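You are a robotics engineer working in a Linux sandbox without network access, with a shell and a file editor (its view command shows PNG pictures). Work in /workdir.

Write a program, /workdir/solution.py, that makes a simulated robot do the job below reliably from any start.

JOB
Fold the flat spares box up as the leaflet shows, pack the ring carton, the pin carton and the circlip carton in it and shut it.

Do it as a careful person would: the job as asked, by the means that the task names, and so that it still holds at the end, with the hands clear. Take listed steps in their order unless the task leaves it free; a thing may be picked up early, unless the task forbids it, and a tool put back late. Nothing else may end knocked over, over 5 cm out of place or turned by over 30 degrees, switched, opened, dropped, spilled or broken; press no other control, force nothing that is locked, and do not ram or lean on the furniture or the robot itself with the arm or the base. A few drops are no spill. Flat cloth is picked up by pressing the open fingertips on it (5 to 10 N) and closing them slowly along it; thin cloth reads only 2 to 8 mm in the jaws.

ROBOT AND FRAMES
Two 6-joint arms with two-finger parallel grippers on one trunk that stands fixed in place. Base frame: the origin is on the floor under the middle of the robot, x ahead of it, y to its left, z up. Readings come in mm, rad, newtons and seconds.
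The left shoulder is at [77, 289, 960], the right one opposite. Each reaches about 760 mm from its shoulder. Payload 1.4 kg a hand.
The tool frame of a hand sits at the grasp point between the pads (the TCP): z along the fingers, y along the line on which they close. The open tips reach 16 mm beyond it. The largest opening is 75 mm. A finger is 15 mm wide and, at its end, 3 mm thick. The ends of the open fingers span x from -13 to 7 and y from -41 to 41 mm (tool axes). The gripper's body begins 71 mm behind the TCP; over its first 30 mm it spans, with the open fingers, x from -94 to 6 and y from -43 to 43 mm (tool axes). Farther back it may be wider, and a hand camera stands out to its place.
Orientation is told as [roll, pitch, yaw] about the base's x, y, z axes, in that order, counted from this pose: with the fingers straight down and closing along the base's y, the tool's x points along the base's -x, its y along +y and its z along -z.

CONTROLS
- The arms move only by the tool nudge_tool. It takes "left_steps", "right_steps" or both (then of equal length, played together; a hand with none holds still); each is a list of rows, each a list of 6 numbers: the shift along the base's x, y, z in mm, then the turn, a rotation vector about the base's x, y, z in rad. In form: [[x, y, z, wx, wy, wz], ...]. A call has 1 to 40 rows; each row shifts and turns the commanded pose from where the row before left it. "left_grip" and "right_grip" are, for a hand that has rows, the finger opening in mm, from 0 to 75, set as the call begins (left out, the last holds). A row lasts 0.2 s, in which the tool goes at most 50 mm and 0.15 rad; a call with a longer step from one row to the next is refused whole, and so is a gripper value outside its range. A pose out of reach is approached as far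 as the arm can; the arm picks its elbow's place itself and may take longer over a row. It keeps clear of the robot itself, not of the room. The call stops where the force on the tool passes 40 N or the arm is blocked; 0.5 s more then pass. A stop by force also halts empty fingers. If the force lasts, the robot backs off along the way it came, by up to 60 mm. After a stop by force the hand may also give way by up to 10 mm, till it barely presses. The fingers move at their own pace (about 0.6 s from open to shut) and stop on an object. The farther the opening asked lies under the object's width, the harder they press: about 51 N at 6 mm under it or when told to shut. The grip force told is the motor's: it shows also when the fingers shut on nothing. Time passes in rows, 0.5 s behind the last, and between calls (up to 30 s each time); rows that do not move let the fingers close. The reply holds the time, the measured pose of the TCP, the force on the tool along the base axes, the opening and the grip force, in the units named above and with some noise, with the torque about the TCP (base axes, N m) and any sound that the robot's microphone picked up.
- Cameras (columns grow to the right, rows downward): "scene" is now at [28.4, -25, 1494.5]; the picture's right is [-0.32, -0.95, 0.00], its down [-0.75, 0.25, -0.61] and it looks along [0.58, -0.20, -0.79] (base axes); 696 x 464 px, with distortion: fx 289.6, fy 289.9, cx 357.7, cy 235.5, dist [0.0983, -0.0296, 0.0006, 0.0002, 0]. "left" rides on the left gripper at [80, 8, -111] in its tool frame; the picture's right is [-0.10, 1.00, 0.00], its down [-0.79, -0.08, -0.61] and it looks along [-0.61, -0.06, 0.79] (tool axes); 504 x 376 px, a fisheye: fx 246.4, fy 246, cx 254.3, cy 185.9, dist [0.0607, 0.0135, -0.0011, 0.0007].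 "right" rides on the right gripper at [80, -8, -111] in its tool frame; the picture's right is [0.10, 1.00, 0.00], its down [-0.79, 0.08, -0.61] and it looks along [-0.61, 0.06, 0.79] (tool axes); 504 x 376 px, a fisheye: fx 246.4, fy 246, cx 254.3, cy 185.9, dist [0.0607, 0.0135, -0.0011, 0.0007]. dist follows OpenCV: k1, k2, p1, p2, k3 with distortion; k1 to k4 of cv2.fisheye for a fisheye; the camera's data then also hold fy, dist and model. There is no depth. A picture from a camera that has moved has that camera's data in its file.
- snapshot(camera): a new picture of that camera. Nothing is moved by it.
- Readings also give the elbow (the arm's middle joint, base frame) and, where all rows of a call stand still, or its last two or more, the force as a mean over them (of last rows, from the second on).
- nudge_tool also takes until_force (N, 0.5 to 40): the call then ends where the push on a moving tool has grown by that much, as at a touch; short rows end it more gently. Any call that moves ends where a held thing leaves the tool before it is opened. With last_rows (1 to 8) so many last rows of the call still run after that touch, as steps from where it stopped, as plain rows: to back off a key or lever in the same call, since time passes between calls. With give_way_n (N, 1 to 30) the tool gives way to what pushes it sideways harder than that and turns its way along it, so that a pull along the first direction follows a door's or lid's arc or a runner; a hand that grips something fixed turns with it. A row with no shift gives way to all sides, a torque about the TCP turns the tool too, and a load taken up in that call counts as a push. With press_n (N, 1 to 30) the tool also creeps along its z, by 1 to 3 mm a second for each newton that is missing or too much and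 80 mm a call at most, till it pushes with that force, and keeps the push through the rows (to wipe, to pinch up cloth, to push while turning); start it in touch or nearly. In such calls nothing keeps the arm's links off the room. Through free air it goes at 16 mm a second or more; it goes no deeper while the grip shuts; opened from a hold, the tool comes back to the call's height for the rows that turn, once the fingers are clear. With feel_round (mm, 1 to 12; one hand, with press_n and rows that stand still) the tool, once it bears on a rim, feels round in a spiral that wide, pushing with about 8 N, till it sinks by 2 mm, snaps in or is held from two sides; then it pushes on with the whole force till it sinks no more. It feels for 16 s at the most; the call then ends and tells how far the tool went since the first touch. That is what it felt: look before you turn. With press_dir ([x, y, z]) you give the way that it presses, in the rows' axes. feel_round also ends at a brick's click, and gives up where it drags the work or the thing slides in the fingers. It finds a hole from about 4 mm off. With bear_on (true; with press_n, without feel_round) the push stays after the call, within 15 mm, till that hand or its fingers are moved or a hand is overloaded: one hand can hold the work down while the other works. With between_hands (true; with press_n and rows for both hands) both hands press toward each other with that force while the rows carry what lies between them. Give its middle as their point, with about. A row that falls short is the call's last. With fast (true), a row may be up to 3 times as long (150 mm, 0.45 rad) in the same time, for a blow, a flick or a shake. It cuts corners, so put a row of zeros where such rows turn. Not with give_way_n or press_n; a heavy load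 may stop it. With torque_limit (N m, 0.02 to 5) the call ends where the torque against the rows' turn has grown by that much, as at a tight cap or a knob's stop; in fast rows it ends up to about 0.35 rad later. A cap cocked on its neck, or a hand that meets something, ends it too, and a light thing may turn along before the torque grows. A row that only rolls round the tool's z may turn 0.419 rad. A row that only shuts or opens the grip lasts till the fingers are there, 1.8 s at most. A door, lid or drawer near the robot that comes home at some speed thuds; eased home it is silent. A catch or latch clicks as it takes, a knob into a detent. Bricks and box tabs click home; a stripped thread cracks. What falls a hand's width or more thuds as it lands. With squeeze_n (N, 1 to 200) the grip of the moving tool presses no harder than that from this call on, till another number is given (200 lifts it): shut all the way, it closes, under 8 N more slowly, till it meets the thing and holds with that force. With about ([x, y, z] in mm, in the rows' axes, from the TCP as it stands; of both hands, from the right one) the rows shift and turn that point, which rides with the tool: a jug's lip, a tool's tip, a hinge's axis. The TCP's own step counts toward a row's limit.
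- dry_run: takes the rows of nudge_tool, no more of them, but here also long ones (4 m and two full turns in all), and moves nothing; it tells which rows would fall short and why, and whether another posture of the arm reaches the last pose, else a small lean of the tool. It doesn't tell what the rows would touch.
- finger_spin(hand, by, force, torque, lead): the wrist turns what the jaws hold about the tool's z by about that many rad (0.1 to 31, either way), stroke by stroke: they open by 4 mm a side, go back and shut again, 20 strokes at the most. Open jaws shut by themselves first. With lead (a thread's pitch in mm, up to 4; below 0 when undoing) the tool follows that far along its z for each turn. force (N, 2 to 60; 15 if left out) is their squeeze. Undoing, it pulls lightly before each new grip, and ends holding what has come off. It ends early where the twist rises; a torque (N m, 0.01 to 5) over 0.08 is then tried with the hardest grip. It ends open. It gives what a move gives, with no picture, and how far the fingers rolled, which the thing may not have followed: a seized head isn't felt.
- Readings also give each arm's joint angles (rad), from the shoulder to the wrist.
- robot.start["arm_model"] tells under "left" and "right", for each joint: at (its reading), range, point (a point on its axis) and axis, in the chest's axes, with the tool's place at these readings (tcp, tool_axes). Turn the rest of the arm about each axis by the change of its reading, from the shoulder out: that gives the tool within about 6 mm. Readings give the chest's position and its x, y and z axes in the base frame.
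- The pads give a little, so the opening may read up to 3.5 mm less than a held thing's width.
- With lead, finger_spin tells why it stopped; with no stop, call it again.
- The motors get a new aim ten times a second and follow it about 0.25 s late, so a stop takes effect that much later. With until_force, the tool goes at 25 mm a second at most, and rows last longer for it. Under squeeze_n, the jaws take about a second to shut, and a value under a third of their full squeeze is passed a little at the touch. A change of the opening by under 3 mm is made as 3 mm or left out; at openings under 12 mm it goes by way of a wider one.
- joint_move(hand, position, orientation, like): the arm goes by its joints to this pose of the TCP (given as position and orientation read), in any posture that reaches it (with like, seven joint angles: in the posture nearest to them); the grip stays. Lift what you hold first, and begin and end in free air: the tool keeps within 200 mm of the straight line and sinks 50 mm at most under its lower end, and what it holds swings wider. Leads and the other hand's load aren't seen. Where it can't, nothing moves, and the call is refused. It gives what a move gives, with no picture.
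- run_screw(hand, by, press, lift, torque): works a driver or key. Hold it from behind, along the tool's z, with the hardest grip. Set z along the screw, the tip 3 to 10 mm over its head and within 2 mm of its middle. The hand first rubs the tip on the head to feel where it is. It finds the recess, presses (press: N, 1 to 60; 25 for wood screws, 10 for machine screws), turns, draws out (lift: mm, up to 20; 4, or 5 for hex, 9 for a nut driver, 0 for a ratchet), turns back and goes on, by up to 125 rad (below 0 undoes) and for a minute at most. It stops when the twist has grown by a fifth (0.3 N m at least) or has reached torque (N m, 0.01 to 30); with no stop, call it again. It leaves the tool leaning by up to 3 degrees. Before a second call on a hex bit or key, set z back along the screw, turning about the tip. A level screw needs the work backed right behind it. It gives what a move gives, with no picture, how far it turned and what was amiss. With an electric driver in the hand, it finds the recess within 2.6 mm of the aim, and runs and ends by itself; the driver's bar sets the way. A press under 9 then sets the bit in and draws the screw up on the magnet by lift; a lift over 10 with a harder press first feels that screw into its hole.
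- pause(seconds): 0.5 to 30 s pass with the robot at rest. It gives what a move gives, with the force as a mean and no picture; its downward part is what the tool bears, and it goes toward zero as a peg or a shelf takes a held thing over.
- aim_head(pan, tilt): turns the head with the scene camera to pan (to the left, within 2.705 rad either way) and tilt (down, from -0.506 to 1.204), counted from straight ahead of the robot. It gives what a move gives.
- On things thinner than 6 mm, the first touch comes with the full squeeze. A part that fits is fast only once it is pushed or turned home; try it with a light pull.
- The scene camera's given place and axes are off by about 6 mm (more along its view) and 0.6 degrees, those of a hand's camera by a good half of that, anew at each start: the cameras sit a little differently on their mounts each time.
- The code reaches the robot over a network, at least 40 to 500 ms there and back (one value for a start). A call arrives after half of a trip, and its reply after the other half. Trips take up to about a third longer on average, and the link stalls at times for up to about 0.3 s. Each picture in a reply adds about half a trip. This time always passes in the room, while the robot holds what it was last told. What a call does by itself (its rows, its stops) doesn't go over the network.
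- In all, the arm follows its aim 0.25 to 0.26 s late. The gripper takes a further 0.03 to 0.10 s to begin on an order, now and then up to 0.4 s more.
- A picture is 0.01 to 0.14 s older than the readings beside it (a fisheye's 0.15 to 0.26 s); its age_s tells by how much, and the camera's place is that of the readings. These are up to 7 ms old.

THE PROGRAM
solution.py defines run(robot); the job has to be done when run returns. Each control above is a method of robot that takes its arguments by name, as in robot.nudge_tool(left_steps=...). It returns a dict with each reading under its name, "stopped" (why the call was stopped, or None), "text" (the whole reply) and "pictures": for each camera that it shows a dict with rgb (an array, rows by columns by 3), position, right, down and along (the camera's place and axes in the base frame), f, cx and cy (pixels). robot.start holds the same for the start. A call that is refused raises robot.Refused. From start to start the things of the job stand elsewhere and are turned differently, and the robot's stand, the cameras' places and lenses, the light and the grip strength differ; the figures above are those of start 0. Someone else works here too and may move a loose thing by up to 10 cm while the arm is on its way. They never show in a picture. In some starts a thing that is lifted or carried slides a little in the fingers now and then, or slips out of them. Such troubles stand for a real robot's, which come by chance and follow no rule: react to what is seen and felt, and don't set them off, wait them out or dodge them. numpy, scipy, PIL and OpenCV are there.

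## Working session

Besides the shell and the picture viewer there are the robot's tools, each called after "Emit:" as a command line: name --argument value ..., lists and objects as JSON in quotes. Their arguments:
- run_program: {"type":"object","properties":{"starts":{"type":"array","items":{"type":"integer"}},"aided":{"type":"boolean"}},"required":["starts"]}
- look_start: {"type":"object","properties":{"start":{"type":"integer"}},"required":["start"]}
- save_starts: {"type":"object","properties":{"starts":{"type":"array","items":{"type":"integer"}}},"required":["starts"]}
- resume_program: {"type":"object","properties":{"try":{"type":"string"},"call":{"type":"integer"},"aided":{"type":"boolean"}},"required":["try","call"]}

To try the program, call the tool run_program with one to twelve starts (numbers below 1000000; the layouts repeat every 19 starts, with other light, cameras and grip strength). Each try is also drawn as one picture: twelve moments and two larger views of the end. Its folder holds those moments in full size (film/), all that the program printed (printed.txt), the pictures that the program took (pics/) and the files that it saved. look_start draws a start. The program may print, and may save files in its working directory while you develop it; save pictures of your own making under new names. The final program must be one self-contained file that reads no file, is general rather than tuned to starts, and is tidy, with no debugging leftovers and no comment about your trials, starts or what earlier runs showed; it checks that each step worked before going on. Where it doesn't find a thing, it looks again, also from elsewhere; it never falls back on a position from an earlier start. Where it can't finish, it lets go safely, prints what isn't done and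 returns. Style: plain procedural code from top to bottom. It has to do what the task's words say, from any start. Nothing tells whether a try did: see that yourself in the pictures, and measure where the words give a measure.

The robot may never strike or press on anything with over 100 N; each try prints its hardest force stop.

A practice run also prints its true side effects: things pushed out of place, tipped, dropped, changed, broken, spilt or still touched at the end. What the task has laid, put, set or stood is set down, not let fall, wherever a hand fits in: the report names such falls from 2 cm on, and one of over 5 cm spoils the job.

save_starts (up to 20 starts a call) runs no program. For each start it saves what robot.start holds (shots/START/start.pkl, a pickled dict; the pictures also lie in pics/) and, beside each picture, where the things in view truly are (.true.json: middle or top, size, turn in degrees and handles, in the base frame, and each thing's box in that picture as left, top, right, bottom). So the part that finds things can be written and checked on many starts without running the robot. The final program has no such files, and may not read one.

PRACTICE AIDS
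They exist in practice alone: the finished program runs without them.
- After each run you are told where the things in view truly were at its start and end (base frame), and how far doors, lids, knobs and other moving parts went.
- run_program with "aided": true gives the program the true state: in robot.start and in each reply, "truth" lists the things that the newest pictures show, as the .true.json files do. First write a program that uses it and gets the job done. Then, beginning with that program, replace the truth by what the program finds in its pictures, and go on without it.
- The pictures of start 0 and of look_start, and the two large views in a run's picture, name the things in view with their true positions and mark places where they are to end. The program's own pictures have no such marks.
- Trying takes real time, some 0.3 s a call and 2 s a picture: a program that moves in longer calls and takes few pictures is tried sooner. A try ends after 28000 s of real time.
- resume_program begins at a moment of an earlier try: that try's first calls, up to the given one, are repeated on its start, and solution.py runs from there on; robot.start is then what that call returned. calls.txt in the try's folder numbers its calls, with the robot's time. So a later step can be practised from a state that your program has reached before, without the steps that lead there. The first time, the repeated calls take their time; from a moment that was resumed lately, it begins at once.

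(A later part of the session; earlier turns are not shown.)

Emit:
run_program --starts '[58,60,62,64,65,66,70,71,74,67]' --aided true

```text
start 58: the program ran to its end; ended at 1360 s after 662 calls; force stops 0; side effects: none; picture: runs/097_start58/film.png
truly, at the start (base frame, mm): flat spares box middle [490.0, 120.0, 741.0], turned 4.0 degrees; ring carton middle [612.0, -178.0, 749.0], turned -52.0 degrees; flat spares box inside top [490.0, 122.0, 743.0], turned 4.0 degrees; pin carton middle [485.0, -88.0, 750.0], turned 15.0 degrees; circlip carton middle [445.0, -173.0, 749.0], turned -140.0 degrees; flat spares box left front ear middle [376.0, 15.0, 741.0], turned to -0.0 degrees (shut 90.0, open 0.0); flat spares box left side middle [370.0, 112.0, 741.0], turned to 0.0 degrees (shut 90.0, open 0.0); flat spares box left back ear middle [364.0, 207.0, 741.0], turned to 0.0 degrees (shut 90.0, open 0.0); flat spares box inner wall middle [500.0, -30.0, 741.0], turned to -0.0 degrees (shut 90.0, open 0.0); flat spares box wall top middle [498.0, -3.0, 741.0], turned to -0.0 degrees (shut 90.0, open 0.0); flat spares box front wall middle [497.0, 25.0, 741.0], turned to -0.0 degrees (shut 90.0, open 0.0); flat spares box left lid wing middle [368.0, 302.0, 741.0], turned to 0.0 degrees (shut 90.0, open 0.0); flat spares box back wall middle [484.0, 216.0, 741.0], turned to -0.0 degrees (shut 90.0, open 0.0); flat spares box lid middle [478.0, 306.0, 741.0], turned to 0.0 degrees (shut 90.0, open 0.0); flat spares box right front ear middle [617.0, 31.0, 741.0], turned to -0.0 degrees (shut 90.0, open 0.0); flat spares box right side middle [611.0, 128.0, 741.0], turned to 0.0 degrees (shut 90.0, open 0.0)
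truly, at the end (base frame, mm): flat spares box inside top [443.0, 56.0, 743.0], turned 0.0 degrees; flat spares box left back ear middle [374.0, 123.0, 766.0], turned to 89.5 degrees (shut 90.0, open 0.0); flat spares box back wall middle [443.0, 127.0, 766.0], turned to 87.5 degrees (shut 90.0, open 0.0); flat spares box left lid wing middle [350.0, 60.0, 768.0], turned to 88.0 degrees (shut 90.0, open 0.0); flat spares box left side middle [346.0, 55.0, 766.0], turned to 89.7 degrees (shut 90.0, open 0.0); flat spares box lid middle [443.0, 62.0, 786.0], turned to 95.3 degrees (shut 90.0, open 0.0)
truly, parts that move: flat spares box left front ear turns from 90 (shut) to 0 (open) degrees: -0 at the start, -0 to 138.6 on the way, 89.6 at the end; flat spares box left side turns from 90 (shut) to 0 (open) degrees: 0 at the start, 0 to 132.9 on the way, 89.7 at the end; flat spares box left back ear turns from 90 (shut) to 0 (open) degrees: 0 at the start, 0 to 145.5 on the way, 89.5 at the end; flat spares box inner wall turns from 90 (shut) to 0 (open) degrees: -0 at the start, -1.3 to 107.5 on the way, 89.7 at the end; flat spares box wall top turns from 90 (shut) to 0 (open) degrees: -0 at the start, -0 to 98.6 on the way, 89.5 at the end; flat spares box front wall turns from 90 (shut) to 0 (open) degrees: -0 at the start, -0.1 to 101.1 on the way, 89.4 at the end; flat spares box left lid wing turns from 90 (shut) to 0 (open) degrees: 0 at the start, -0.7 to 153.2 on the way, 88 at the end; flat spares box back wall turns from 90 (shut) to 0 (open) degrees: -0 at the start, -0.6 to 90.6 on the way, 87.5 at the end

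start 60: the program ran to its end; ended at 1270 s after 653 calls; force stops 0; side effects: none; picture: runs/097_start60/film.png
truly, at the start (base frame, mm): flat spares box middle [465.0, 247.0, 741.0], turned -160.0 degrees; ring carton middle [431.0, -119.0, 749.0], turned -96.0 degrees; flat spares box inside top [466.0, 245.0, 743.0], turned -160.0 degrees; pin carton middle [531.0, -169.0, 750.0], turned 56.0 degrees; circlip carton middle [362.0, -14.0, 749.0], turned 164.0 degrees; flat spares box right side middle [352.0, 205.0, 741.0], turned to 0.0 degrees (shut 90.0, open 0.0); flat spares box right front ear middle [318.0, 297.0, 741.0], turned to -0.0 degrees (shut 90.0, open 0.0); flat spares box right back ear middle [385.0, 116.0, 741.0], turned to 0.0 degrees (shut 90.0, open 0.0); flat spares box front wall middle [432.0, 337.0, 741.0], turned to -0.0 degrees (shut 90.0, open 0.0); flat spares box wall top middle [422.0, 363.0, 741.0], turned to -0.0 degrees (shut 90.0, open 0.0); flat spares box back wall middle [498.0, 157.0, 741.0], turned to -0.0 degrees (shut 90.0, open 0.0); flat spares box inner wall middle [413.0, 388.0, 741.0], turned to 0.0 degrees (shut 90.0, open 0.0); flat spares box right lid wing middle [427.0, 31.0, 741.0], turned to 0.0 degrees (shut 90.0, open 0.0); flat spares box lid middle [530.0, 72.0, 741.0], turned to 0.0 degrees (shut 90.0, open 0.0); flat spares box left side middle [578.0, 289.0, 741.0], turned to 0.0 degrees (shut 90.0, open 0.0); flat spares box left front ear middle [544.0, 380.0, 741.0], turned to -0.0 degrees (shut 90.0, open 0.0)
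truly, at the end (base frame, mm): flat spares box middle [422.0, 49.0, 741.0], turned 25.0 degrees; flat spares box inside top [421.0, 51.0, 743.0], turned 25.0 degrees; flat spares box back wall middle [391.0, 115.0, 766.0], turned to 87.5 degrees (shut 90.0, open 0.0); flat spares box lid middle [419.0, 55.0, 786.0], turned to 95.3 degrees (shut 90.0, open 0.0); flat spares box left front ear middle [390.0, -42.0, 766.0], turned to 89.6 degrees (shut 90.0, open 0.0); flat spares box right side middle [509.0, 90.0, 766.0], turned to 89.7 degrees (shut 90.0, open 0.0)
truly, parts that move: flat spares box right side turns from 90 (shut) to 0 (open) degrees: 0 at the start, 0 to 141.4 on the way, 89.7 at the end; flat spares box right front ear turns from 90 (shut) to 0 (open) degrees: -0 at the start, -14.4 to 132.4 on the way, 89.6 at the end; flat spares box right back ear turns from 90 (shut) to 0 (open) degrees: 0 at the start, -14.4 to 154.5 on the way, 89.5 at the end; flat spares box front wall turns from 90 (shut) to 0 (open) degrees: -0 at the start, -0 to 98.6 on the way, 89.4 at the end; flat spares box wall top turns from 90 (shut) to 0 (open) degrees: -0 at the start, -0 to 93.3 on the way, 90 at the end; flat spares box back wall turns from 90 (shut) to 0 (open) degrees: -0 at the start, -1 to 90.6 on the way, 87.5 at the end; flat spares box inner wall turns from 90 (shut) to 0 (open) degrees: 0 at the start, -1.4 to 107 on the way, 89.2 at the end; flat spares box right lid wing turns from 90 (shut) to 0 (open) degrees: 0 at the start, -0.1 to 156.5 on the way, 89.7 at the end

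start 62: the program ran to its end; ended at 1362 s after 671 calls; force stops 0; side effects: none; picture: runs/097_start62/film.png
truly, at the start (base frame, mm): flat spares box middle [367.0, 73.0, 741.0], turned 40.0 degrees; ring carton middle [548.0, -103.0, 749.0], turned 148.0 degrees; flat spares box inside top [366.0, 74.0, 743.0], turned 40.0 degrees; pin carton middle [608.0, 44.0, 750.0], turned 177.0 degrees; circlip carton middle [419.0, -175.0, 749.0], turned 180.0 degrees; flat spares box back wall middle [306.0, 146.0, 741.0], turned to -0.0 degrees (shut 90.0, open 0.0); flat spares box left back ear middle [214.0, 68.0, 741.0], turned to 0.0 degrees (shut 90.0, open 0.0); flat spares box left side middle [275.0, -5.0, 741.0], turned to 0.0 degrees (shut 90.0, open 0.0); flat spares box left front ear middle [338.0, -79.0, 741.0], turned to -0.0 degrees (shut 90.0, open 0.0); flat spares box lid middle [247.0, 215.0, 741.0], turned to 0.0 degrees (shut 90.0, open 0.0); flat spares box right back ear middle [398.0, 223.0, 741.0], turned to 0.0 degrees (shut 90.0, open 0.0); flat spares box front wall middle [429.0, 0.0, 741.0], turned to -0.0 degrees (shut 90.0, open 0.0); flat spares box right side middle [460.0, 151.0, 741.0], turned to 0.0 degrees (shut 90.0, open 0.0); flat spares box left lid wing middle [161.0, 147.0, 741.0], turned to 0.0 degrees (shut 90.0, open 0.0); flat spares box wall top middle [447.0, -21.0, 741.0], turned to -0.0 degrees (shut 90.0, open 0.0); flat spares box right lid wing middle [330.0, 289.0, 741.0], turned to 0.0 degrees (shut 90.0, open 0.0)
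truly, at the end (base frame, mm): flat spares box inside top [427.0, -9.0, 743.0], turned 26.0 degrees; leaflet middle [443.0, 395.0, 873.0], turned -34.0 degrees; flat spares box wall top middle [459.0, -71.0, 790.0], turned to 85.5 degrees (shut 90.0, open 0.0); flat spares box left side middle [341.0, -53.0, 766.0], turned to 89.6 degrees (shut 90.0, open 0.0); flat spares box left lid wing middle [343.0, -47.0, 769.0], turned to 88.5 degrees (shut 90.0, open 0.0); flat spares box back wall middle [396.0, 55.0, 766.0], turned to 87.5 degrees (shut 90.0, open 0.0); flat spares box front wall middle [460.0, -74.0, 766.0], turned to 89.4 degrees (shut 90.0, open 0.0); flat spares box inner wall middle [457.0, -68.0, 766.0], turned to 93.6 degrees (shut 90.0, open 0.0)
truly, parts that move: flat spares box back wall turns from 90 (shut) to 0 (open) degrees: -0 at the start, -0.1 to 90.5 on the way, 87.5 at the end; flat spares box left back ear turns from 90 (shut) to 0 (open) degrees: 0 at the start, -1.2 to 150.5 on the way, 89.4 at the end; flat spares box left side turns from 90 (shut) to 0 (open) degrees: 0 at the start, 0 to 134.8 on the way, 89.6 at the end; flat spares box left front ear turns from 90 (shut) to 0 (open) degrees: -0 at the start, -1.2 to 135.3 on the way, 89.6 at the end; flat spares box lid turns from 90 (shut) to 0 (open) degrees: 0 at the start, -0.1 to 94.5 on the way, 94.5 at the end; flat spares box right back ear turns from 90 (shut) to 0 (open) degrees: 0 at the start, -1.6 to 153.2 on the way, 89.4 at the end; flat spares box front wall turns from 90 (shut) to 0 (open) degrees: -0 at the start, -12.3 to 100.9 on the way, 89.4 at the end; flat spares box right side turns from 90 (shut) to 0 (open) degrees: 0 at the start, 0 to 134.9 on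 the way, 89.6 at the end

start 64: the program ran to its end; ended at 1485 s after 646 calls; force stops 0; side effects: none; picture: runs/097_start64/film.png
truly, at the start (base frame, mm): flat spares box middle [509.0, 208.0, 741.0], turned 13.0 degrees; ring carton middle [574.0, -42.0, 749.0], turned 146.0 degrees; flat spares box inside top [509.0, 209.0, 743.0], turned 13.0 degrees; pin carton middle [499.0, -83.0, 750.0], turned 90.0 degrees; circlip carton middle [517.0, -164.0, 749.0], turned 143.0 degrees; flat spares box left side middle [392.0, 181.0, 741.0], turned to 0.0 degrees (shut 90.0, open 0.0); flat spares box left back ear middle [371.0, 274.0, 741.0], turned to 0.0 degrees (shut 90.0, open 0.0); flat spares box left front ear middle [414.0, 86.0, 741.0], turned to -0.0 degrees (shut 90.0, open 0.0); flat spares box back wall middle [488.0, 301.0, 741.0], turned to -0.0 degrees (shut 90.0, open 0.0); flat spares box left lid wing middle [360.0, 368.0, 741.0], turned to 0.0 degrees (shut 90.0, open 0.0); flat spares box front wall middle [531.0, 114.0, 741.0], turned to -0.0 degrees (shut 90.0, open 0.0); flat spares box wall top middle [537.0, 88.0, 741.0], turned to -0.0 degrees (shut 90.0, open 0.0); flat spares box inner wall middle [543.0, 62.0, 741.0], turned to 0.0 degrees (shut 90.0, open 0.0); flat spares box lid middle [468.0, 389.0, 741.0], turned to 0.0 degrees (shut 90.0, open 0.0); flat spares box right side middle [627.0, 235.0, 741.0], turned to 0.0 degrees (shut 90.0, open 0.0); flat spares box right back ear middle [605.0, 328.0, 741.0], turned to 0.0 degrees (shut 90.0, open 0.0)
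truly, at the end (base frame, mm): flat spares box inside top [448.0, 63.0, 743.0], turned -1.0 degrees; flat spares box left back ear middle [379.0, 131.0, 766.0], turned to 89.5 degrees (shut 90.0, open 0.0); flat spares box back wall middle [449.0, 134.0, 766.0], turned to 87.5 degrees (shut 90.0, open 0.0); flat spares box left lid wing middle [355.0, 68.0, 768.0], turned to 88.8 degrees (shut 90.0, open 0.0); flat spares box left side middle [351.0, 63.0, 766.0], turned to 89.7 degrees (shut 90.0, open 0.0); flat spares box lid middle [448.0, 68.0, 787.0], turned to 95.0 degrees (shut 90.0, open 0.0)
truly, parts that move: flat spares box left side turns from 90 (shut) to 0 (open) degrees: 0 at the start, 0 to 134.8 on the way, 89.7 at the end; flat spares box left back ear turns from 90 (shut) to 0 (open) degrees: 0 at the start, -1.1 to 155.3 on the way, 89.5 at the end; flat spares box left front ear turns from 90 (shut) to 0 (open) degrees: -0 at the start, -1.2 to 133.9 on the way, 89.6 at the end; flat spares box back wall turns from 90 (shut) to 0 (open) degrees: -0 at the start, -0.7 to 90.6 on the way, 87.5 at the end; flat spares box left lid wing turns from 90 (shut) to 0 (open) degrees: 0 at the start, -0.4 to 155 on the way, 88.8 at the end; flat spares box front wall turns from 90 (shut) to 0 (open) degrees: -0 at the start, -0 to 101.1 on the way, 89.4 at the end; flat spares box wall top turns from 90 (shut) to 0 (open) degrees: -0 at the start, -0 to 98.6 on the way, 88.5 at the end; flat spares box inner wall turns from 90 (shut) to 0 (open) degrees: 0 at the start, -0.8 to 109.7 on the way, 90.6 at the end

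start 65: the program ran to its end; ended at 1414 s after 653 calls; force stops 0; side effects: none; picture: runs/097_start65/film.png
truly, at the start (base frame, mm): flat spares box middle [317.0, 106.0, 741.0], turned -22.0 degrees; ring carton middle [224.0, -187.0, 749.0], turned -103.0 degrees; flat spares box inside top [318.0, 108.0, 743.0], turned -22.0 degrees; pin carton middle [206.0, -80.0, 750.0], turned -97.0 degrees; circlip carton middle [395.0, -174.0, 749.0], turned -171.0 degrees; flat spares box front wall middle [282.0, 17.0, 741.0], turned to -0.0 degrees (shut 90.0, open 0.0); flat spares box wall top middle [272.0, -8.0, 741.0], turned to -0.0 degrees (shut 90.0, open 0.0); flat spares box left front ear middle [170.0, 60.0, 741.0], turned to -0.0 degrees (shut 90.0, open 0.0); flat spares box left side middle [205.0, 151.0, 741.0], turned to 0.0 degrees (shut 90.0, open 0.0); flat spares box inner wall middle [262.0, -33.0, 741.0], turned to -0.0 degrees (shut 90.0, open 0.0); flat spares box back wall middle [353.0, 195.0, 741.0], turned to -0.0 degrees (shut 90.0, open 0.0); flat spares box right front ear middle [394.0, -28.0, 741.0], turned to -0.0 degrees (shut 90.0, open 0.0); flat spares box right side middle [430.0, 62.0, 741.0], turned to 0.0 degrees (shut 90.0, open 0.0); flat spares box left back ear middle [240.0, 239.0, 741.0], turned to 0.0 degrees (shut 90.0, open 0.0); flat spares box right back ear middle [464.0, 151.0, 741.0], turned to 0.0 degrees (shut 90.0, open 0.0); flat spares box lid middle [386.0, 280.0, 741.0], turned to -0.0 degrees (shut 90.0, open 0.0)
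truly, at the end (base frame, mm): flat spares box middle [412.0, 55.0, 741.0], turned 2.0 degrees; flat spares box inside top [412.0, 57.0, 743.0], turned 2.0 degrees; flat spares box left back ear middle [340.0, 121.0, 766.0], turned to 89.7 degrees (shut 90.0, open 0.0); flat spares box back wall middle [409.0, 128.0, 766.0], turned to 87.5 degrees (shut 90.0, open 0.0); flat spares box lid middle [412.0, 62.0, 786.0], turned to 95.3 degrees (shut 90.0, open 0.0); flat spares box left lid wing middle [319.0, 57.0, 768.0], turned to 88.5 degrees (shut 90.0, open 0.0); leaflet middle [635.0, 200.0, 873.0], turned -90.0 degrees; flat spares box left side middle [315.0, 51.0, 766.0], turned to 89.7 degrees (shut 90.0, open 0.0)
truly, parts that move: flat spares box front wall turns from 90 (shut) to 0 (open) degrees: -0 at the start, -0.1 to 97.2 on the way, 89.5 at the end; flat spares box wall top turns from 90 (shut) to 0 (open) degrees: -0 at the start, -0 to 97 on the way, 81.3 at the end; flat spares box left front ear turns from 90 (shut) to 0 (open) degrees: -0 at the start, -0.8 to 125.3 on the way, 89.6 at the end; flat spares box left side turns from 90 (shut) to 0 (open) degrees: 0 at the start, 0 to 134.6 on the way, 89.7 at the end; flat spares box inner wall turns from 90 (shut) to 0 (open) degrees: -0 at the start, -0 to 109.6 on the way, 97.7 at the end; flat spares box back wall turns from 90 (shut) to 0 (open) degrees: -0 at the start, -0.2 to 90.6 on the way, 87.5 at the end; flat spares box right front ear turns from 90 (shut) to 0 (open) degrees: -0 at the start, -0.4 to 130.4 on the way, 89.6 at the end; flat spares box right side turns from 90 (shut) to 0 (open) degrees: 0 at the start, 0 to 134.3 on the way, 89.7 at the end

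start 66: the program ran to its end; ended at 1331 s after 647 calls; force stops 1, the hardest at 40 N; side effects: none; picture: runs/097_start66/film.png
truly, at the start (base frame, mm): flat spares box middle [494.0, 115.0, 741.0], turned 0.0 degrees; ring carton middle [457.0, -171.0, 749.0], turned -111.0 degrees; flat spares box inside top [494.0, 117.0, 743.0], turned 0.0 degrees; pin carton middle [669.0, -77.0, 750.0], turned 164.0 degrees; circlip carton middle [362.0, -132.0, 749.0], turned -41.0 degrees; flat spares box left side middle [374.0, 114.0, 741.0], turned to 0.0 degrees (shut 90.0, open 0.0); flat spares box left back ear middle [373.0, 210.0, 741.0], turned to 0.0 degrees (shut 90.0, open 0.0); flat spares box left front ear middle [374.0, 17.0, 741.0], turned to -0.0 degrees (shut 90.0, open 0.0); flat spares box inner wall middle [495.0, -35.0, 741.0], turned to 0.0 degrees (shut 90.0, open 0.0); flat spares box wall top middle [495.0, -8.0, 741.0], turned to -0.0 degrees (shut 90.0, open 0.0); flat spares box front wall middle [495.0, 19.0, 741.0], turned to -0.0 degrees (shut 90.0, open 0.0); flat spares box left lid wing middle [383.0, 304.0, 741.0], turned to 0.0 degrees (shut 90.0, open 0.0); flat spares box back wall middle [494.0, 211.0, 741.0], turned to -0.0 degrees (shut 90.0, open 0.0); flat spares box lid middle [493.0, 301.0, 741.0], turned to 0.0 degrees (shut 90.0, open 0.0); flat spares box right front ear middle [615.0, 18.0, 741.0], turned to -0.0 degrees (shut 90.0, open 0.0); flat spares box lid flap middle [493.0, 387.0, 741.0], turned to 0.0 degrees (shut 90.0, open 0.0)
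truly, at the end (base frame, mm): flat spares box inside top [420.0, 47.0, 743.0], turned 26.0 degrees; flat spares box back wall middle [390.0, 111.0, 766.0], turned to 87.5 degrees (shut 90.0, open 0.0); flat spares box lid middle [418.0, 52.0, 787.0], turned to 94.8 degrees (shut 90.0, open 0.0); flat spares box left front ear middle [390.0, -45.0, 766.0], turned to 89.6 degrees (shut 90.0, open 0.0); flat spares box right side middle [508.0, 88.0, 766.0], turned to 89.6 degrees (shut 90.0, open 0.0)
truly, parts that move: flat spares box left side turns from 90 (shut) to 0 (open) degrees: 0 at the start, 0 to 130.4 on the way, 89.6 at the end; flat spares box left back ear turns from 90 (shut) to 0 (open) degrees: 0 at the start, 0 to 152.1 on the way, 89.6 at the end; flat spares box left front ear turns from 90 (shut) to 0 (open) degrees: -0 at the start, -0 to 131.1 on the way, 89.6 at the end; flat spares box inner wall turns from 90 (shut) to 0 (open) degrees: 0 at the start, -1.4 to 109.7 on the way, 96.2 at the end; flat spares box wall top turns from 90 (shut) to 0 (open) degrees: -0 at the start, -0 to 93.3 on the way, 82.8 at the end; flat spares box front wall turns from 90 (shut) to 0 (open) degrees: -0 at the start, -0.1 to 100.1 on the way, 89.5 at the end; flat spares box left lid wing turns from 90 (shut) to 0 (open) degrees: 0 at the start, -0.1 to 149 on the way, 87.8 at the end; flat spares box back wall turns from 90 (shut) to 0 (open) degrees: -0 at the start, -0 to 90.5 on the way, 87.5 at the end

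start 70: the program ran to its end; ended at 1264 s after 638 calls; force stops 0; side effects: none; picture: runs/097_start70/film.png
truly, at the start (base frame, mm): flat spares box middle [459.0, 157.0, 741.0], turned 20.0 degrees; ring carton middle [509.0, -105.0, 749.0], turned 111.0 degrees; flat spares box inside top [458.0, 159.0, 743.0], turned 20.0 degrees; pin carton middle [408.0, -192.0, 750.0], turned -41.0 degrees; circlip carton middle [630.0, -114.0, 749.0], turned -91.0 degrees; flat spares box left side middle [345.0, 117.0, 741.0], turned to 0.0 degrees (shut 90.0, open 0.0); flat spares box left back ear middle [313.0, 207.0, 741.0], turned to 0.0 degrees (shut 90.0, open 0.0); flat spares box left front ear middle [378.0, 25.0, 741.0], turned to -0.0 degrees (shut 90.0, open 0.0); flat spares box left lid wing middle [292.0, 299.0, 741.0], turned to 0.0 degrees (shut 90.0, open 0.0); flat spares box back wall middle [427.0, 247.0, 741.0], turned to -0.0 degrees (shut 90.0, open 0.0); flat spares box front wall middle [491.0, 67.0, 741.0], turned to -0.0 degrees (shut 90.0, open 0.0); flat spares box lid middle [396.0, 333.0, 741.0], turned to -0.0 degrees (shut 90.0, open 0.0); flat spares box wall top middle [500.0, 41.0, 741.0], turned to -0.0 degrees (shut 90.0, open 0.0); flat spares box inner wall middle [509.0, 16.0, 741.0], turned to -0.0 degrees (shut 90.0, open 0.0); flat spares box right side middle [573.0, 198.0, 741.0], turned to 0.0 degrees (shut 90.0, open 0.0); flat spares box lid flap middle [368.0, 414.0, 741.0], turned to 0.0 degrees (shut 90.0, open 0.0)
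truly, at the end (base frame, mm): flat spares box middle [415.0, 41.0, 741.0], turned 26.0 degrees; flat spares box inside top [414.0, 43.0, 743.0], turned 26.0 degrees; flat spares box back wall middle [384.0, 107.0, 766.0], turned to 87.5 degrees (shut 90.0, open 0.0); flat spares box lid middle [412.0, 48.0, 786.0], turned to 95.3 degrees (shut 90.0, open 0.0); flat spares box left front ear middle [384.0, -49.0, 766.0], turned to 89.6 degrees (shut 90.0, open 0.0); flat spares box right side middle [502.0, 83.0, 766.0], turned to 89.7 degrees (shut 90.0, open 0.0)
truly, parts that move: flat spares box left side turns from 90 (shut) to 0 (open) degrees: 0 at the start, 0 to 133.7 on the way, 89.7 at the end; flat spares box left back ear turns from 90 (shut) to 0 (open) degrees: 0 at the start, 0 to 153.1 on the way, 89.4 at the end; flat spares box left front ear turns from 90 (shut) to 0 (open) degrees: -0 at the start, -0 to 139.3 on the way, 89.6 at the end; flat spares box left lid wing turns from 90 (shut) to 0 (open) degrees: 0 at the start, 0 to 151.8 on the way, 87.8 at the end; flat spares box back wall turns from 90 (shut) to 0 (open) degrees: -0 at the start, -0.6 to 90.6 on the way, 87.5 at the end; flat spares box front wall turns from 90 (shut) to 0 (open) degrees: -0 at the start, -0.1 to 103.8 on the way, 89.4 at the end; flat spares box lid turns from 90 (shut) to 0 (open) degrees: -0 at the start, -0 to 95.3 on the way, 95.3 at the end; flat spares box wall top turns from 90 (shut) to 0 (open) degrees: -0 at the start, -0 to 97.6 on the way, 90.1 at the end

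start 71: the program ran to its end; ended at 1128 s after 510 calls; force stops 1, the hardest at 40 N; side effects: none; picture: runs/097_start71/film.png
truly, at the start (base frame, mm): flat spares box middle [301.0, 43.0, 741.0], turned 7.0 degrees; ring carton middle [238.0, -277.0, 749.0], turned -94.0 degrees; flat spares box inside top [301.0, 45.0, 743.0], turned 7.0 degrees; pin carton middle [200.0, -173.0, 750.0], turned 138.0 degrees; circlip carton middle [333.0, -280.0, 749.0], turned -172.0 degrees; flat spares box front wall middle [312.0, -52.0, 741.0], turned to -0.0 degrees (shut 90.0, open 0.0); flat spares box left side middle [181.0, 29.0, 741.0], turned to 0.0 degrees (shut 90.0, open 0.0); flat spares box wall top middle [315.0, -79.0, 741.0], turned to -0.0 degrees (shut 90.0, open 0.0); flat spares box back wall middle [290.0, 138.0, 741.0], turned to -0.0 degrees (shut 90.0, open 0.0); flat spares box left front ear middle [192.0, -68.0, 741.0], turned to -0.0 degrees (shut 90.0, open 0.0); flat spares box inner wall middle [318.0, -106.0, 741.0], turned to -0.0 degrees (shut 90.0, open 0.0); flat spares box left back ear middle [170.0, 124.0, 741.0], turned to 0.0 degrees (shut 90.0, open 0.0); flat spares box right side middle [421.0, 57.0, 741.0], turned to 0.0 degrees (shut 90.0, open 0.0); flat spares box right front ear middle [432.0, -40.0, 741.0], turned to -0.0 degrees (shut 90.0, open 0.0); flat spares box right back ear middle [410.0, 151.0, 741.0], turned to 0.0 degrees (shut 90.0, open 0.0); flat spares box lid middle [280.0, 228.0, 741.0], turned to -0.0 degrees (shut 90.0, open 0.0)
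truly, at the end (base frame, mm): flat spares box middle [339.0, 50.0, 742.0], turned 13.0 degrees; ring carton middle [238.0, -277.0, 749.0], turned -94.0 degrees; flat spares box inside top [339.0, 52.0, 743.0], turned 13.0 degrees; pin carton middle [200.0, -173.0, 750.0], turned 138.0 degrees; circlip carton middle [333.0, -280.0, 749.0], turned -172.0 degrees; flat spares box lid flap middle [276.0, 315.0, 741.0], turned to 0.0 degrees (shut 90.0, open 0.0); flat spares box lid middle [296.0, 231.0, 741.0], turned to 0.0 degrees (shut 90.0, open 0.0); flat spares box right lid wing middle [402.0, 260.0, 742.0], turned to 0.1 degrees (shut 90.0, open 0.0); flat spares box left lid wing middle [188.0, 209.0, 742.0], turned to 0.0 degrees (shut 90.0, open 0.0); flat spares box right back ear middle [397.0, 140.0, 772.0], turned to 79.0 degrees (shut 90.0, open 0.0); flat spares box back wall middle [317.0, 143.0, 741.0], turned to -0.0 degrees (shut 90.0, open 0.0); flat spares box left back ear middle [247.0, 104.0, 771.0], turned to 78.2 degrees (shut 90.0, open 0.0); flat spares box inner wall middle [362.0, -47.0, 811.0], turned to 33.4 degrees (shut 90.0, open 0.0); flat spares box wall top middle [362.0, -47.0, 784.0], turned to 6.9 degrees (shut 90.0, open 0.0); flat spares box right side middle [439.0, 74.0, 765.0], turned to 75.0 degrees (shut 90.0, open 0.0); flat spares box left front ear middle [284.0, -39.0, 772.0], turned to 77.9 degrees (shut 90.0, open 0.0)
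truly, parts that move: flat spares box front wall turns from 90 (shut) to 0 (open) degrees: -0 at the start, -0 to 97.8 on the way, 55.4 at the end; flat spares box left side turns from 90 (shut) to 0 (open) degrees: 0 at the start, 0 to 134.7 on the way, 75.4 at the end; flat spares box wall top turns from 90 (shut) to 0 (open) degrees: -0 at the start, -3.1 to 37.1 on the way, 6.9 at the end; flat spares box back wall turns from 90 (shut) to 0 (open) degrees: -0 at the start, -0.4 to -0 on the way, -0 at the end; flat spares box left front ear turns from 90 (shut) to 0 (open) degrees: -0 at the start, -1 to 133.7 on the way, 77.9 at the end; flat spares box inner wall turns from 90 (shut) to 0 (open) degrees: -0 at the start, -0 to 120.4 on the way, 33.4 at the end; flat spares box left back ear turns from 90 (shut) to 0 (open) degrees: 0 at the start, -1 to 136.6 on the way, 78.2 at the end; flat spares box right side turns from 90 (shut) to 0 (open) degrees: 0 at the start, 0 to 134.4 on the way, 75 at the end

start 74: the program ran to its end; ended at 1236 s after 669 calls; force stops 0; side effects: none; picture: runs/097_start74/film.png
truly, at the start (base frame, mm): flat spares box middle [427.0, 135.0, 741.0], turned 36.0 degrees; ring carton middle [315.0, -131.0, 749.0], turned -164.0 degrees; flat spares box inside top [426.0, 136.0, 743.0], turned 36.0 degrees; pin carton middle [535.0, -163.0, 750.0], turned -39.0 degrees; circlip carton middle [515.0, -101.0, 749.0], turned -160.0 degrees; flat spares box left back ear middle [274.0, 142.0, 741.0], turned to 0.0 degrees (shut 90.0, open 0.0); flat spares box back wall middle [371.0, 213.0, 741.0], turned to -0.0 degrees (shut 90.0, open 0.0); flat spares box left lid wing middle [227.0, 224.0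, 741.0], turned to 0.0 degrees (shut 90.0, open 0.0); flat spares box left side middle [329.0, 65.0, 741.0], turned to 0.0 degrees (shut 90.0, open 0.0); flat spares box lid middle [319.0, 286.0, 741.0], turned to -0.0 degrees (shut 90.0, open 0.0); flat spares box lid flap middle [268.0, 356.0, 741.0], turned to 0.0 degrees (shut 90.0, open 0.0); flat spares box left front ear middle [386.0, -15.0, 741.0], turned to -0.0 degrees (shut 90.0, open 0.0); flat spares box right back ear middle [469.0, 283.0, 741.0], turned to 0.0 degrees (shut 90.0, open 0.0); flat spares box front wall middle [483.0, 57.0, 741.0], turned to -0.0 degrees (shut 90.0, open 0.0); flat spares box right lid wing middle [406.0, 353.0, 741.0], turned to 0.0 degrees (shut 90.0, open 0.0); flat spares box right side middle [525.0, 205.0, 741.0], turned to 0.0 degrees (shut 90.0, open 0.0)
truly, at the end (base frame, mm): flat spares box inside top [443.0, 22.0, 743.0], turned 24.0 degrees; flat spares box back wall middle [414.0, 87.0, 766.0], turned to 87.5 degrees (shut 90.0, open 0.0); flat spares box left front ear middle [411.0, -69.0, 766.0], turned to 89.6 degrees (shut 90.0, open 0.0)
truly, parts that move: flat spares box left back ear turns from 90 (shut) to 0 (open) degrees: 0 at the start, -0.2 to 150.5 on the way, 89.4 at the end; flat spares box back wall turns from 90 (shut) to 0 (open) degrees: -0 at the start, -0.4 to 90.5 on the way, 87.5 at the end; flat spares box left lid wing turns from 90 (shut) to 0 (open) degrees: 0 at the start, -1 to 152.2 on the way, 87.8 at the end; flat spares box left side turns from 90 (shut) to 0 (open) degrees: 0 at the start, 0 to 134.1 on the way, 89.7 at the end; flat spares box lid turns from 90 (shut) to 0 (open) degrees: -0 at the start, -0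 to 95.1 on the way, 95.1 at the end; flat spares box lid flap turns from 90 (shut) to 0 (open) degrees: 0 at the start, -19.9 to 113.6 on the way, 84.5 at the end; flat spares box left front ear turns from 90 (shut) to 0 (open) degrees: -0 at the start, -0.2 to 136.8 on the way, 89.6 at the end; flat spares box right back ear turns from 90 (shut) to 0 (open) degrees: 0 at the start, -0.8 to 152.7 on the way, 89.4 at the end

start 67: the program ran to its end; ended at 1188 s after 562 calls; force stops 0; side effects: none; picture: runs/097_start67/film.png
truly, at the start (base frame, mm): flat spares box middle [331.0, 113.0, 741.0], turned 15.0 degrees; ring carton middle [319.0, -183.0, 749.0], turned 128.0 degrees; flat spares box inside top [331.0, 114.0, 743.0], turned 15.0 degrees; pin carton middle [199.0, -94.0, 750.0], turned -164.0 degrees; circlip carton middle [416.0, -123.0, 749.0], turned 89.0 degrees; flat spares box back wall middle [307.0, 205.0, 741.0], turned to -0.0 degrees (shut 90.0, open 0.0); flat spares box left side middle [214.0, 82.0, 741.0], turned to 0.0 degrees (shut 90.0, open 0.0); flat spares box front wall middle [355.0, 20.0, 741.0], turned to -0.0 degrees (shut 90.0, open 0.0); flat spares box wall top middle [362.0, -7.0, 741.0], turned to -0.0 degrees (shut 90.0, open 0.0); flat spares box left back ear middle [191.0, 175.0, 741.0], turned to 0.0 degrees (shut 90.0, open 0.0); flat spares box right side middle [448.0, 143.0, 741.0], turned to 0.0 degrees (shut 90.0, open 0.0); flat spares box left front ear middle [239.0, -12.0, 741.0], turned to -0.0 degrees (shut 90.0, open 0.0); flat spares box inner wall middle [369.0, -33.0, 741.0], turned to -0.0 degrees (shut 90.0, open 0.0); flat spares box right back ear middle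 [424.0, 235.0, 741.0], turned to 0.0 degrees (shut 90.0, open 0.0); flat spares box right front ear middle [472.0, 49.0, 741.0], turned to -0.0 degrees (shut 90.0, open 0.0); flat spares box lid middle [284.0, 293.0, 741.0], turned to -0.0 degrees (shut 90.0, open 0.0)
truly, at the end (base frame, mm): flat spares box middle [378.0, 56.0, 741.0], turned 23.0 degrees; ring carton middle [335.0, 38.0, 752.0], turned 24.0 degrees; flat spares box inside top [378.0, 58.0, 743.0], turned 23.0 degrees; pin carton middle [199.0, -94.0, 750.0], turned -164.0 degrees; circlip carton middle [444.0, -196.0, 749.0], turned 82.0 degrees; flat spares box lid flap middle [293.0, 253.0, 868.0], turned to 46.1 degrees (shut 90.0, open 0.0); flat spares box right lid wing middle [401.0, 235.0, 819.0], turned to 89.6 degrees (shut 90.0, open 0.0); flat spares box lid middle [313.0, 208.0, 803.0], turned to 22.7 degrees (shut 90.0, open 0.0); flat spares box left lid wing middle [232.0, 162.0, 819.0], turned to 89.0 degrees (shut 90.0, open 0.0); flat spares box back wall middle [341.0, 143.0, 750.0], turned to 20.1 degrees (shut 90.0, open 0.0); flat spares box right back ear middle [416.0, 145.0, 766.0], turned to 92.9 degrees (shut 90.0, open 0.0); flat spares box left back ear middle [287.0, 91.0, 766.0], turned to 89.0 degrees (shut 90.0, open 0.0); leaflet middle [614.0, 177.0, 873.0], turned -91.0 degrees; flat spares box right side middle [467.0, 95.0, 766.0], turned to 88.8 degrees (shut 90.0, open 0.0); flat spares box left front ear middle [343.0, -34.0, 766.0], turned to 89.6 degrees (shut 90.0, open 0.0)
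truly, parts that move: flat spares box back wall turns from 90 (shut) to 0 (open) degrees: -0 at the start, -0.1 to 90.6 on the way, 20.1 at the end; flat spares box left side turns from 90 (shut) to 0 (open) degrees: 0 at the start, 0 to 135.3 on the way, 88.8 at the end; flat spares box front wall turns from 90 (shut) to 0 (open) degrees: -0 at the start, -0.1 to 98.7 on the way, 89.5 at the end; flat spares box wall top turns from 90 (shut) to 0 (open) degrees: -0 at the start, -0 to 94.5 on the way, 79.7 at the end; flat spares box left back ear turns from 90 (shut) to 0 (open) degrees: 0 at the start, -1.8 to 152.1 on the way, 89 at the end; flat spares box right side turns from 90 (shut) to 0 (open) degrees: 0 at the start, 0 to 134.4 on the way, 88.8 at the end; flat spares box left front ear turns from 90 (shut) to 0 (open) degrees: -0 at the start, -1.8 to 128.4 on the way, 89.6 at the end; flat spares box inner wall turns from 90 (shut) to 0 (open) degrees: -0 at the start, -1.2 to 110 on the way, 99.3 at the end
```

```bash
cd /workdir && ./p "" 130 '!!|--- (end|fail)|Error|stopped|thud|out of reach'
```

```text
== 097_start58
  64 !! the box does not look as it should 
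--- end at call 662, clock 1360
== 097_start60
  64 !! the box does not look as it should  s+ 50
      press[w74.8 g0 z24 I81,-0.3 O156,-2.6 t0] shut[w66.1 g10 z24 I83,0.1 O150,-2.4 t0]    [110] stopped in row 22 (left hand): t
--- end at call 653, clock 1270
== 097_start62
   [176] stopped in row 5 (left hand): the held thing left the tool; the commanded pose is now the measured one
--- end at call 671, clock 1362
== 097_start64
--- end at call 646, clock 1483
== 097_start65
--- end at call 653, clock 1412
== 097_start66
   [303] stopped in row 5 (right hand): the force on the tool passed its limit at 40 N (the readings are from after the stop); the
 303 !! the right hand was stopped at the box  s- 89 fe- 90 s+ 89 fe+ 90 fr 89 rim 92 in 68
--- end at call 647, clock 1330
== 097_start67
   [454] left hand out of reach, approached as far as the arm can: row 1 (row 1: the arm can't take that pose from this posture; s
 524 !! the hands cannot get at the box 
 530 !! the hands cannot get at the box 
 534 !! the hands cannot get at the box 
 538 !! the hands cannot get at the box 
 542 !! the hands cannot get at the box 
 546 !! the hands cannot get at the box 
 550 !! the hands cannot get at the box 
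 554 !! the hands cannot get at the box 
 558 !! the hands cannot get at the box 
 562 !! the pin carton is not in the box 
--- fail at call 562, clock 1187
== 097_start70
 377 !! the box does not look as it should  be+ 93
   [475] left hand out of reach, approached as far as the arm can: row 1 (row 1: the arm can't take that pose from this posture; s
--- end at call 638, clock 1264
== 097_start71
 113 !! the box does not look as it should  s+ 78
 340 !! the inner wall was not caught  s- 79 fe- 80 s+ 78 fe+ 80 fr 56 rim 19 in 67
 372 !! the inner wall was not caught  s- 75 fe- 80 s+ 75 fe+ 79 fr 60 rim 9 in 26
 414 !! the inner wall was not caught  fe- 80 fe+ 80 fr 56 rim 11 in 66
   [438] stopped in row 4 (right hand): the force on the tool passed its limit at 40 N (the readings are from after the stop); the
 438 !! the right hand was stopped at the box  s- 86 fe- 90 s+ 86 fe+ 90 fr 90 rim 29 in 120
 470 !! the inner wall was not caught  s- 75 fe- 82 s+ 74 fe+ 81 fr 66 in 73
 502 !! the inner wall was not caught  fe- 80 s+ 75 fe+ 79 fr 59 rim 7 in 33
 510 !! the inner wall's tabs have not clicked home 
--- fail at call 510, clock 1127
== 097_start74
 606 !! the box does not look as it should 
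--- end at call 669, clock 1236
```

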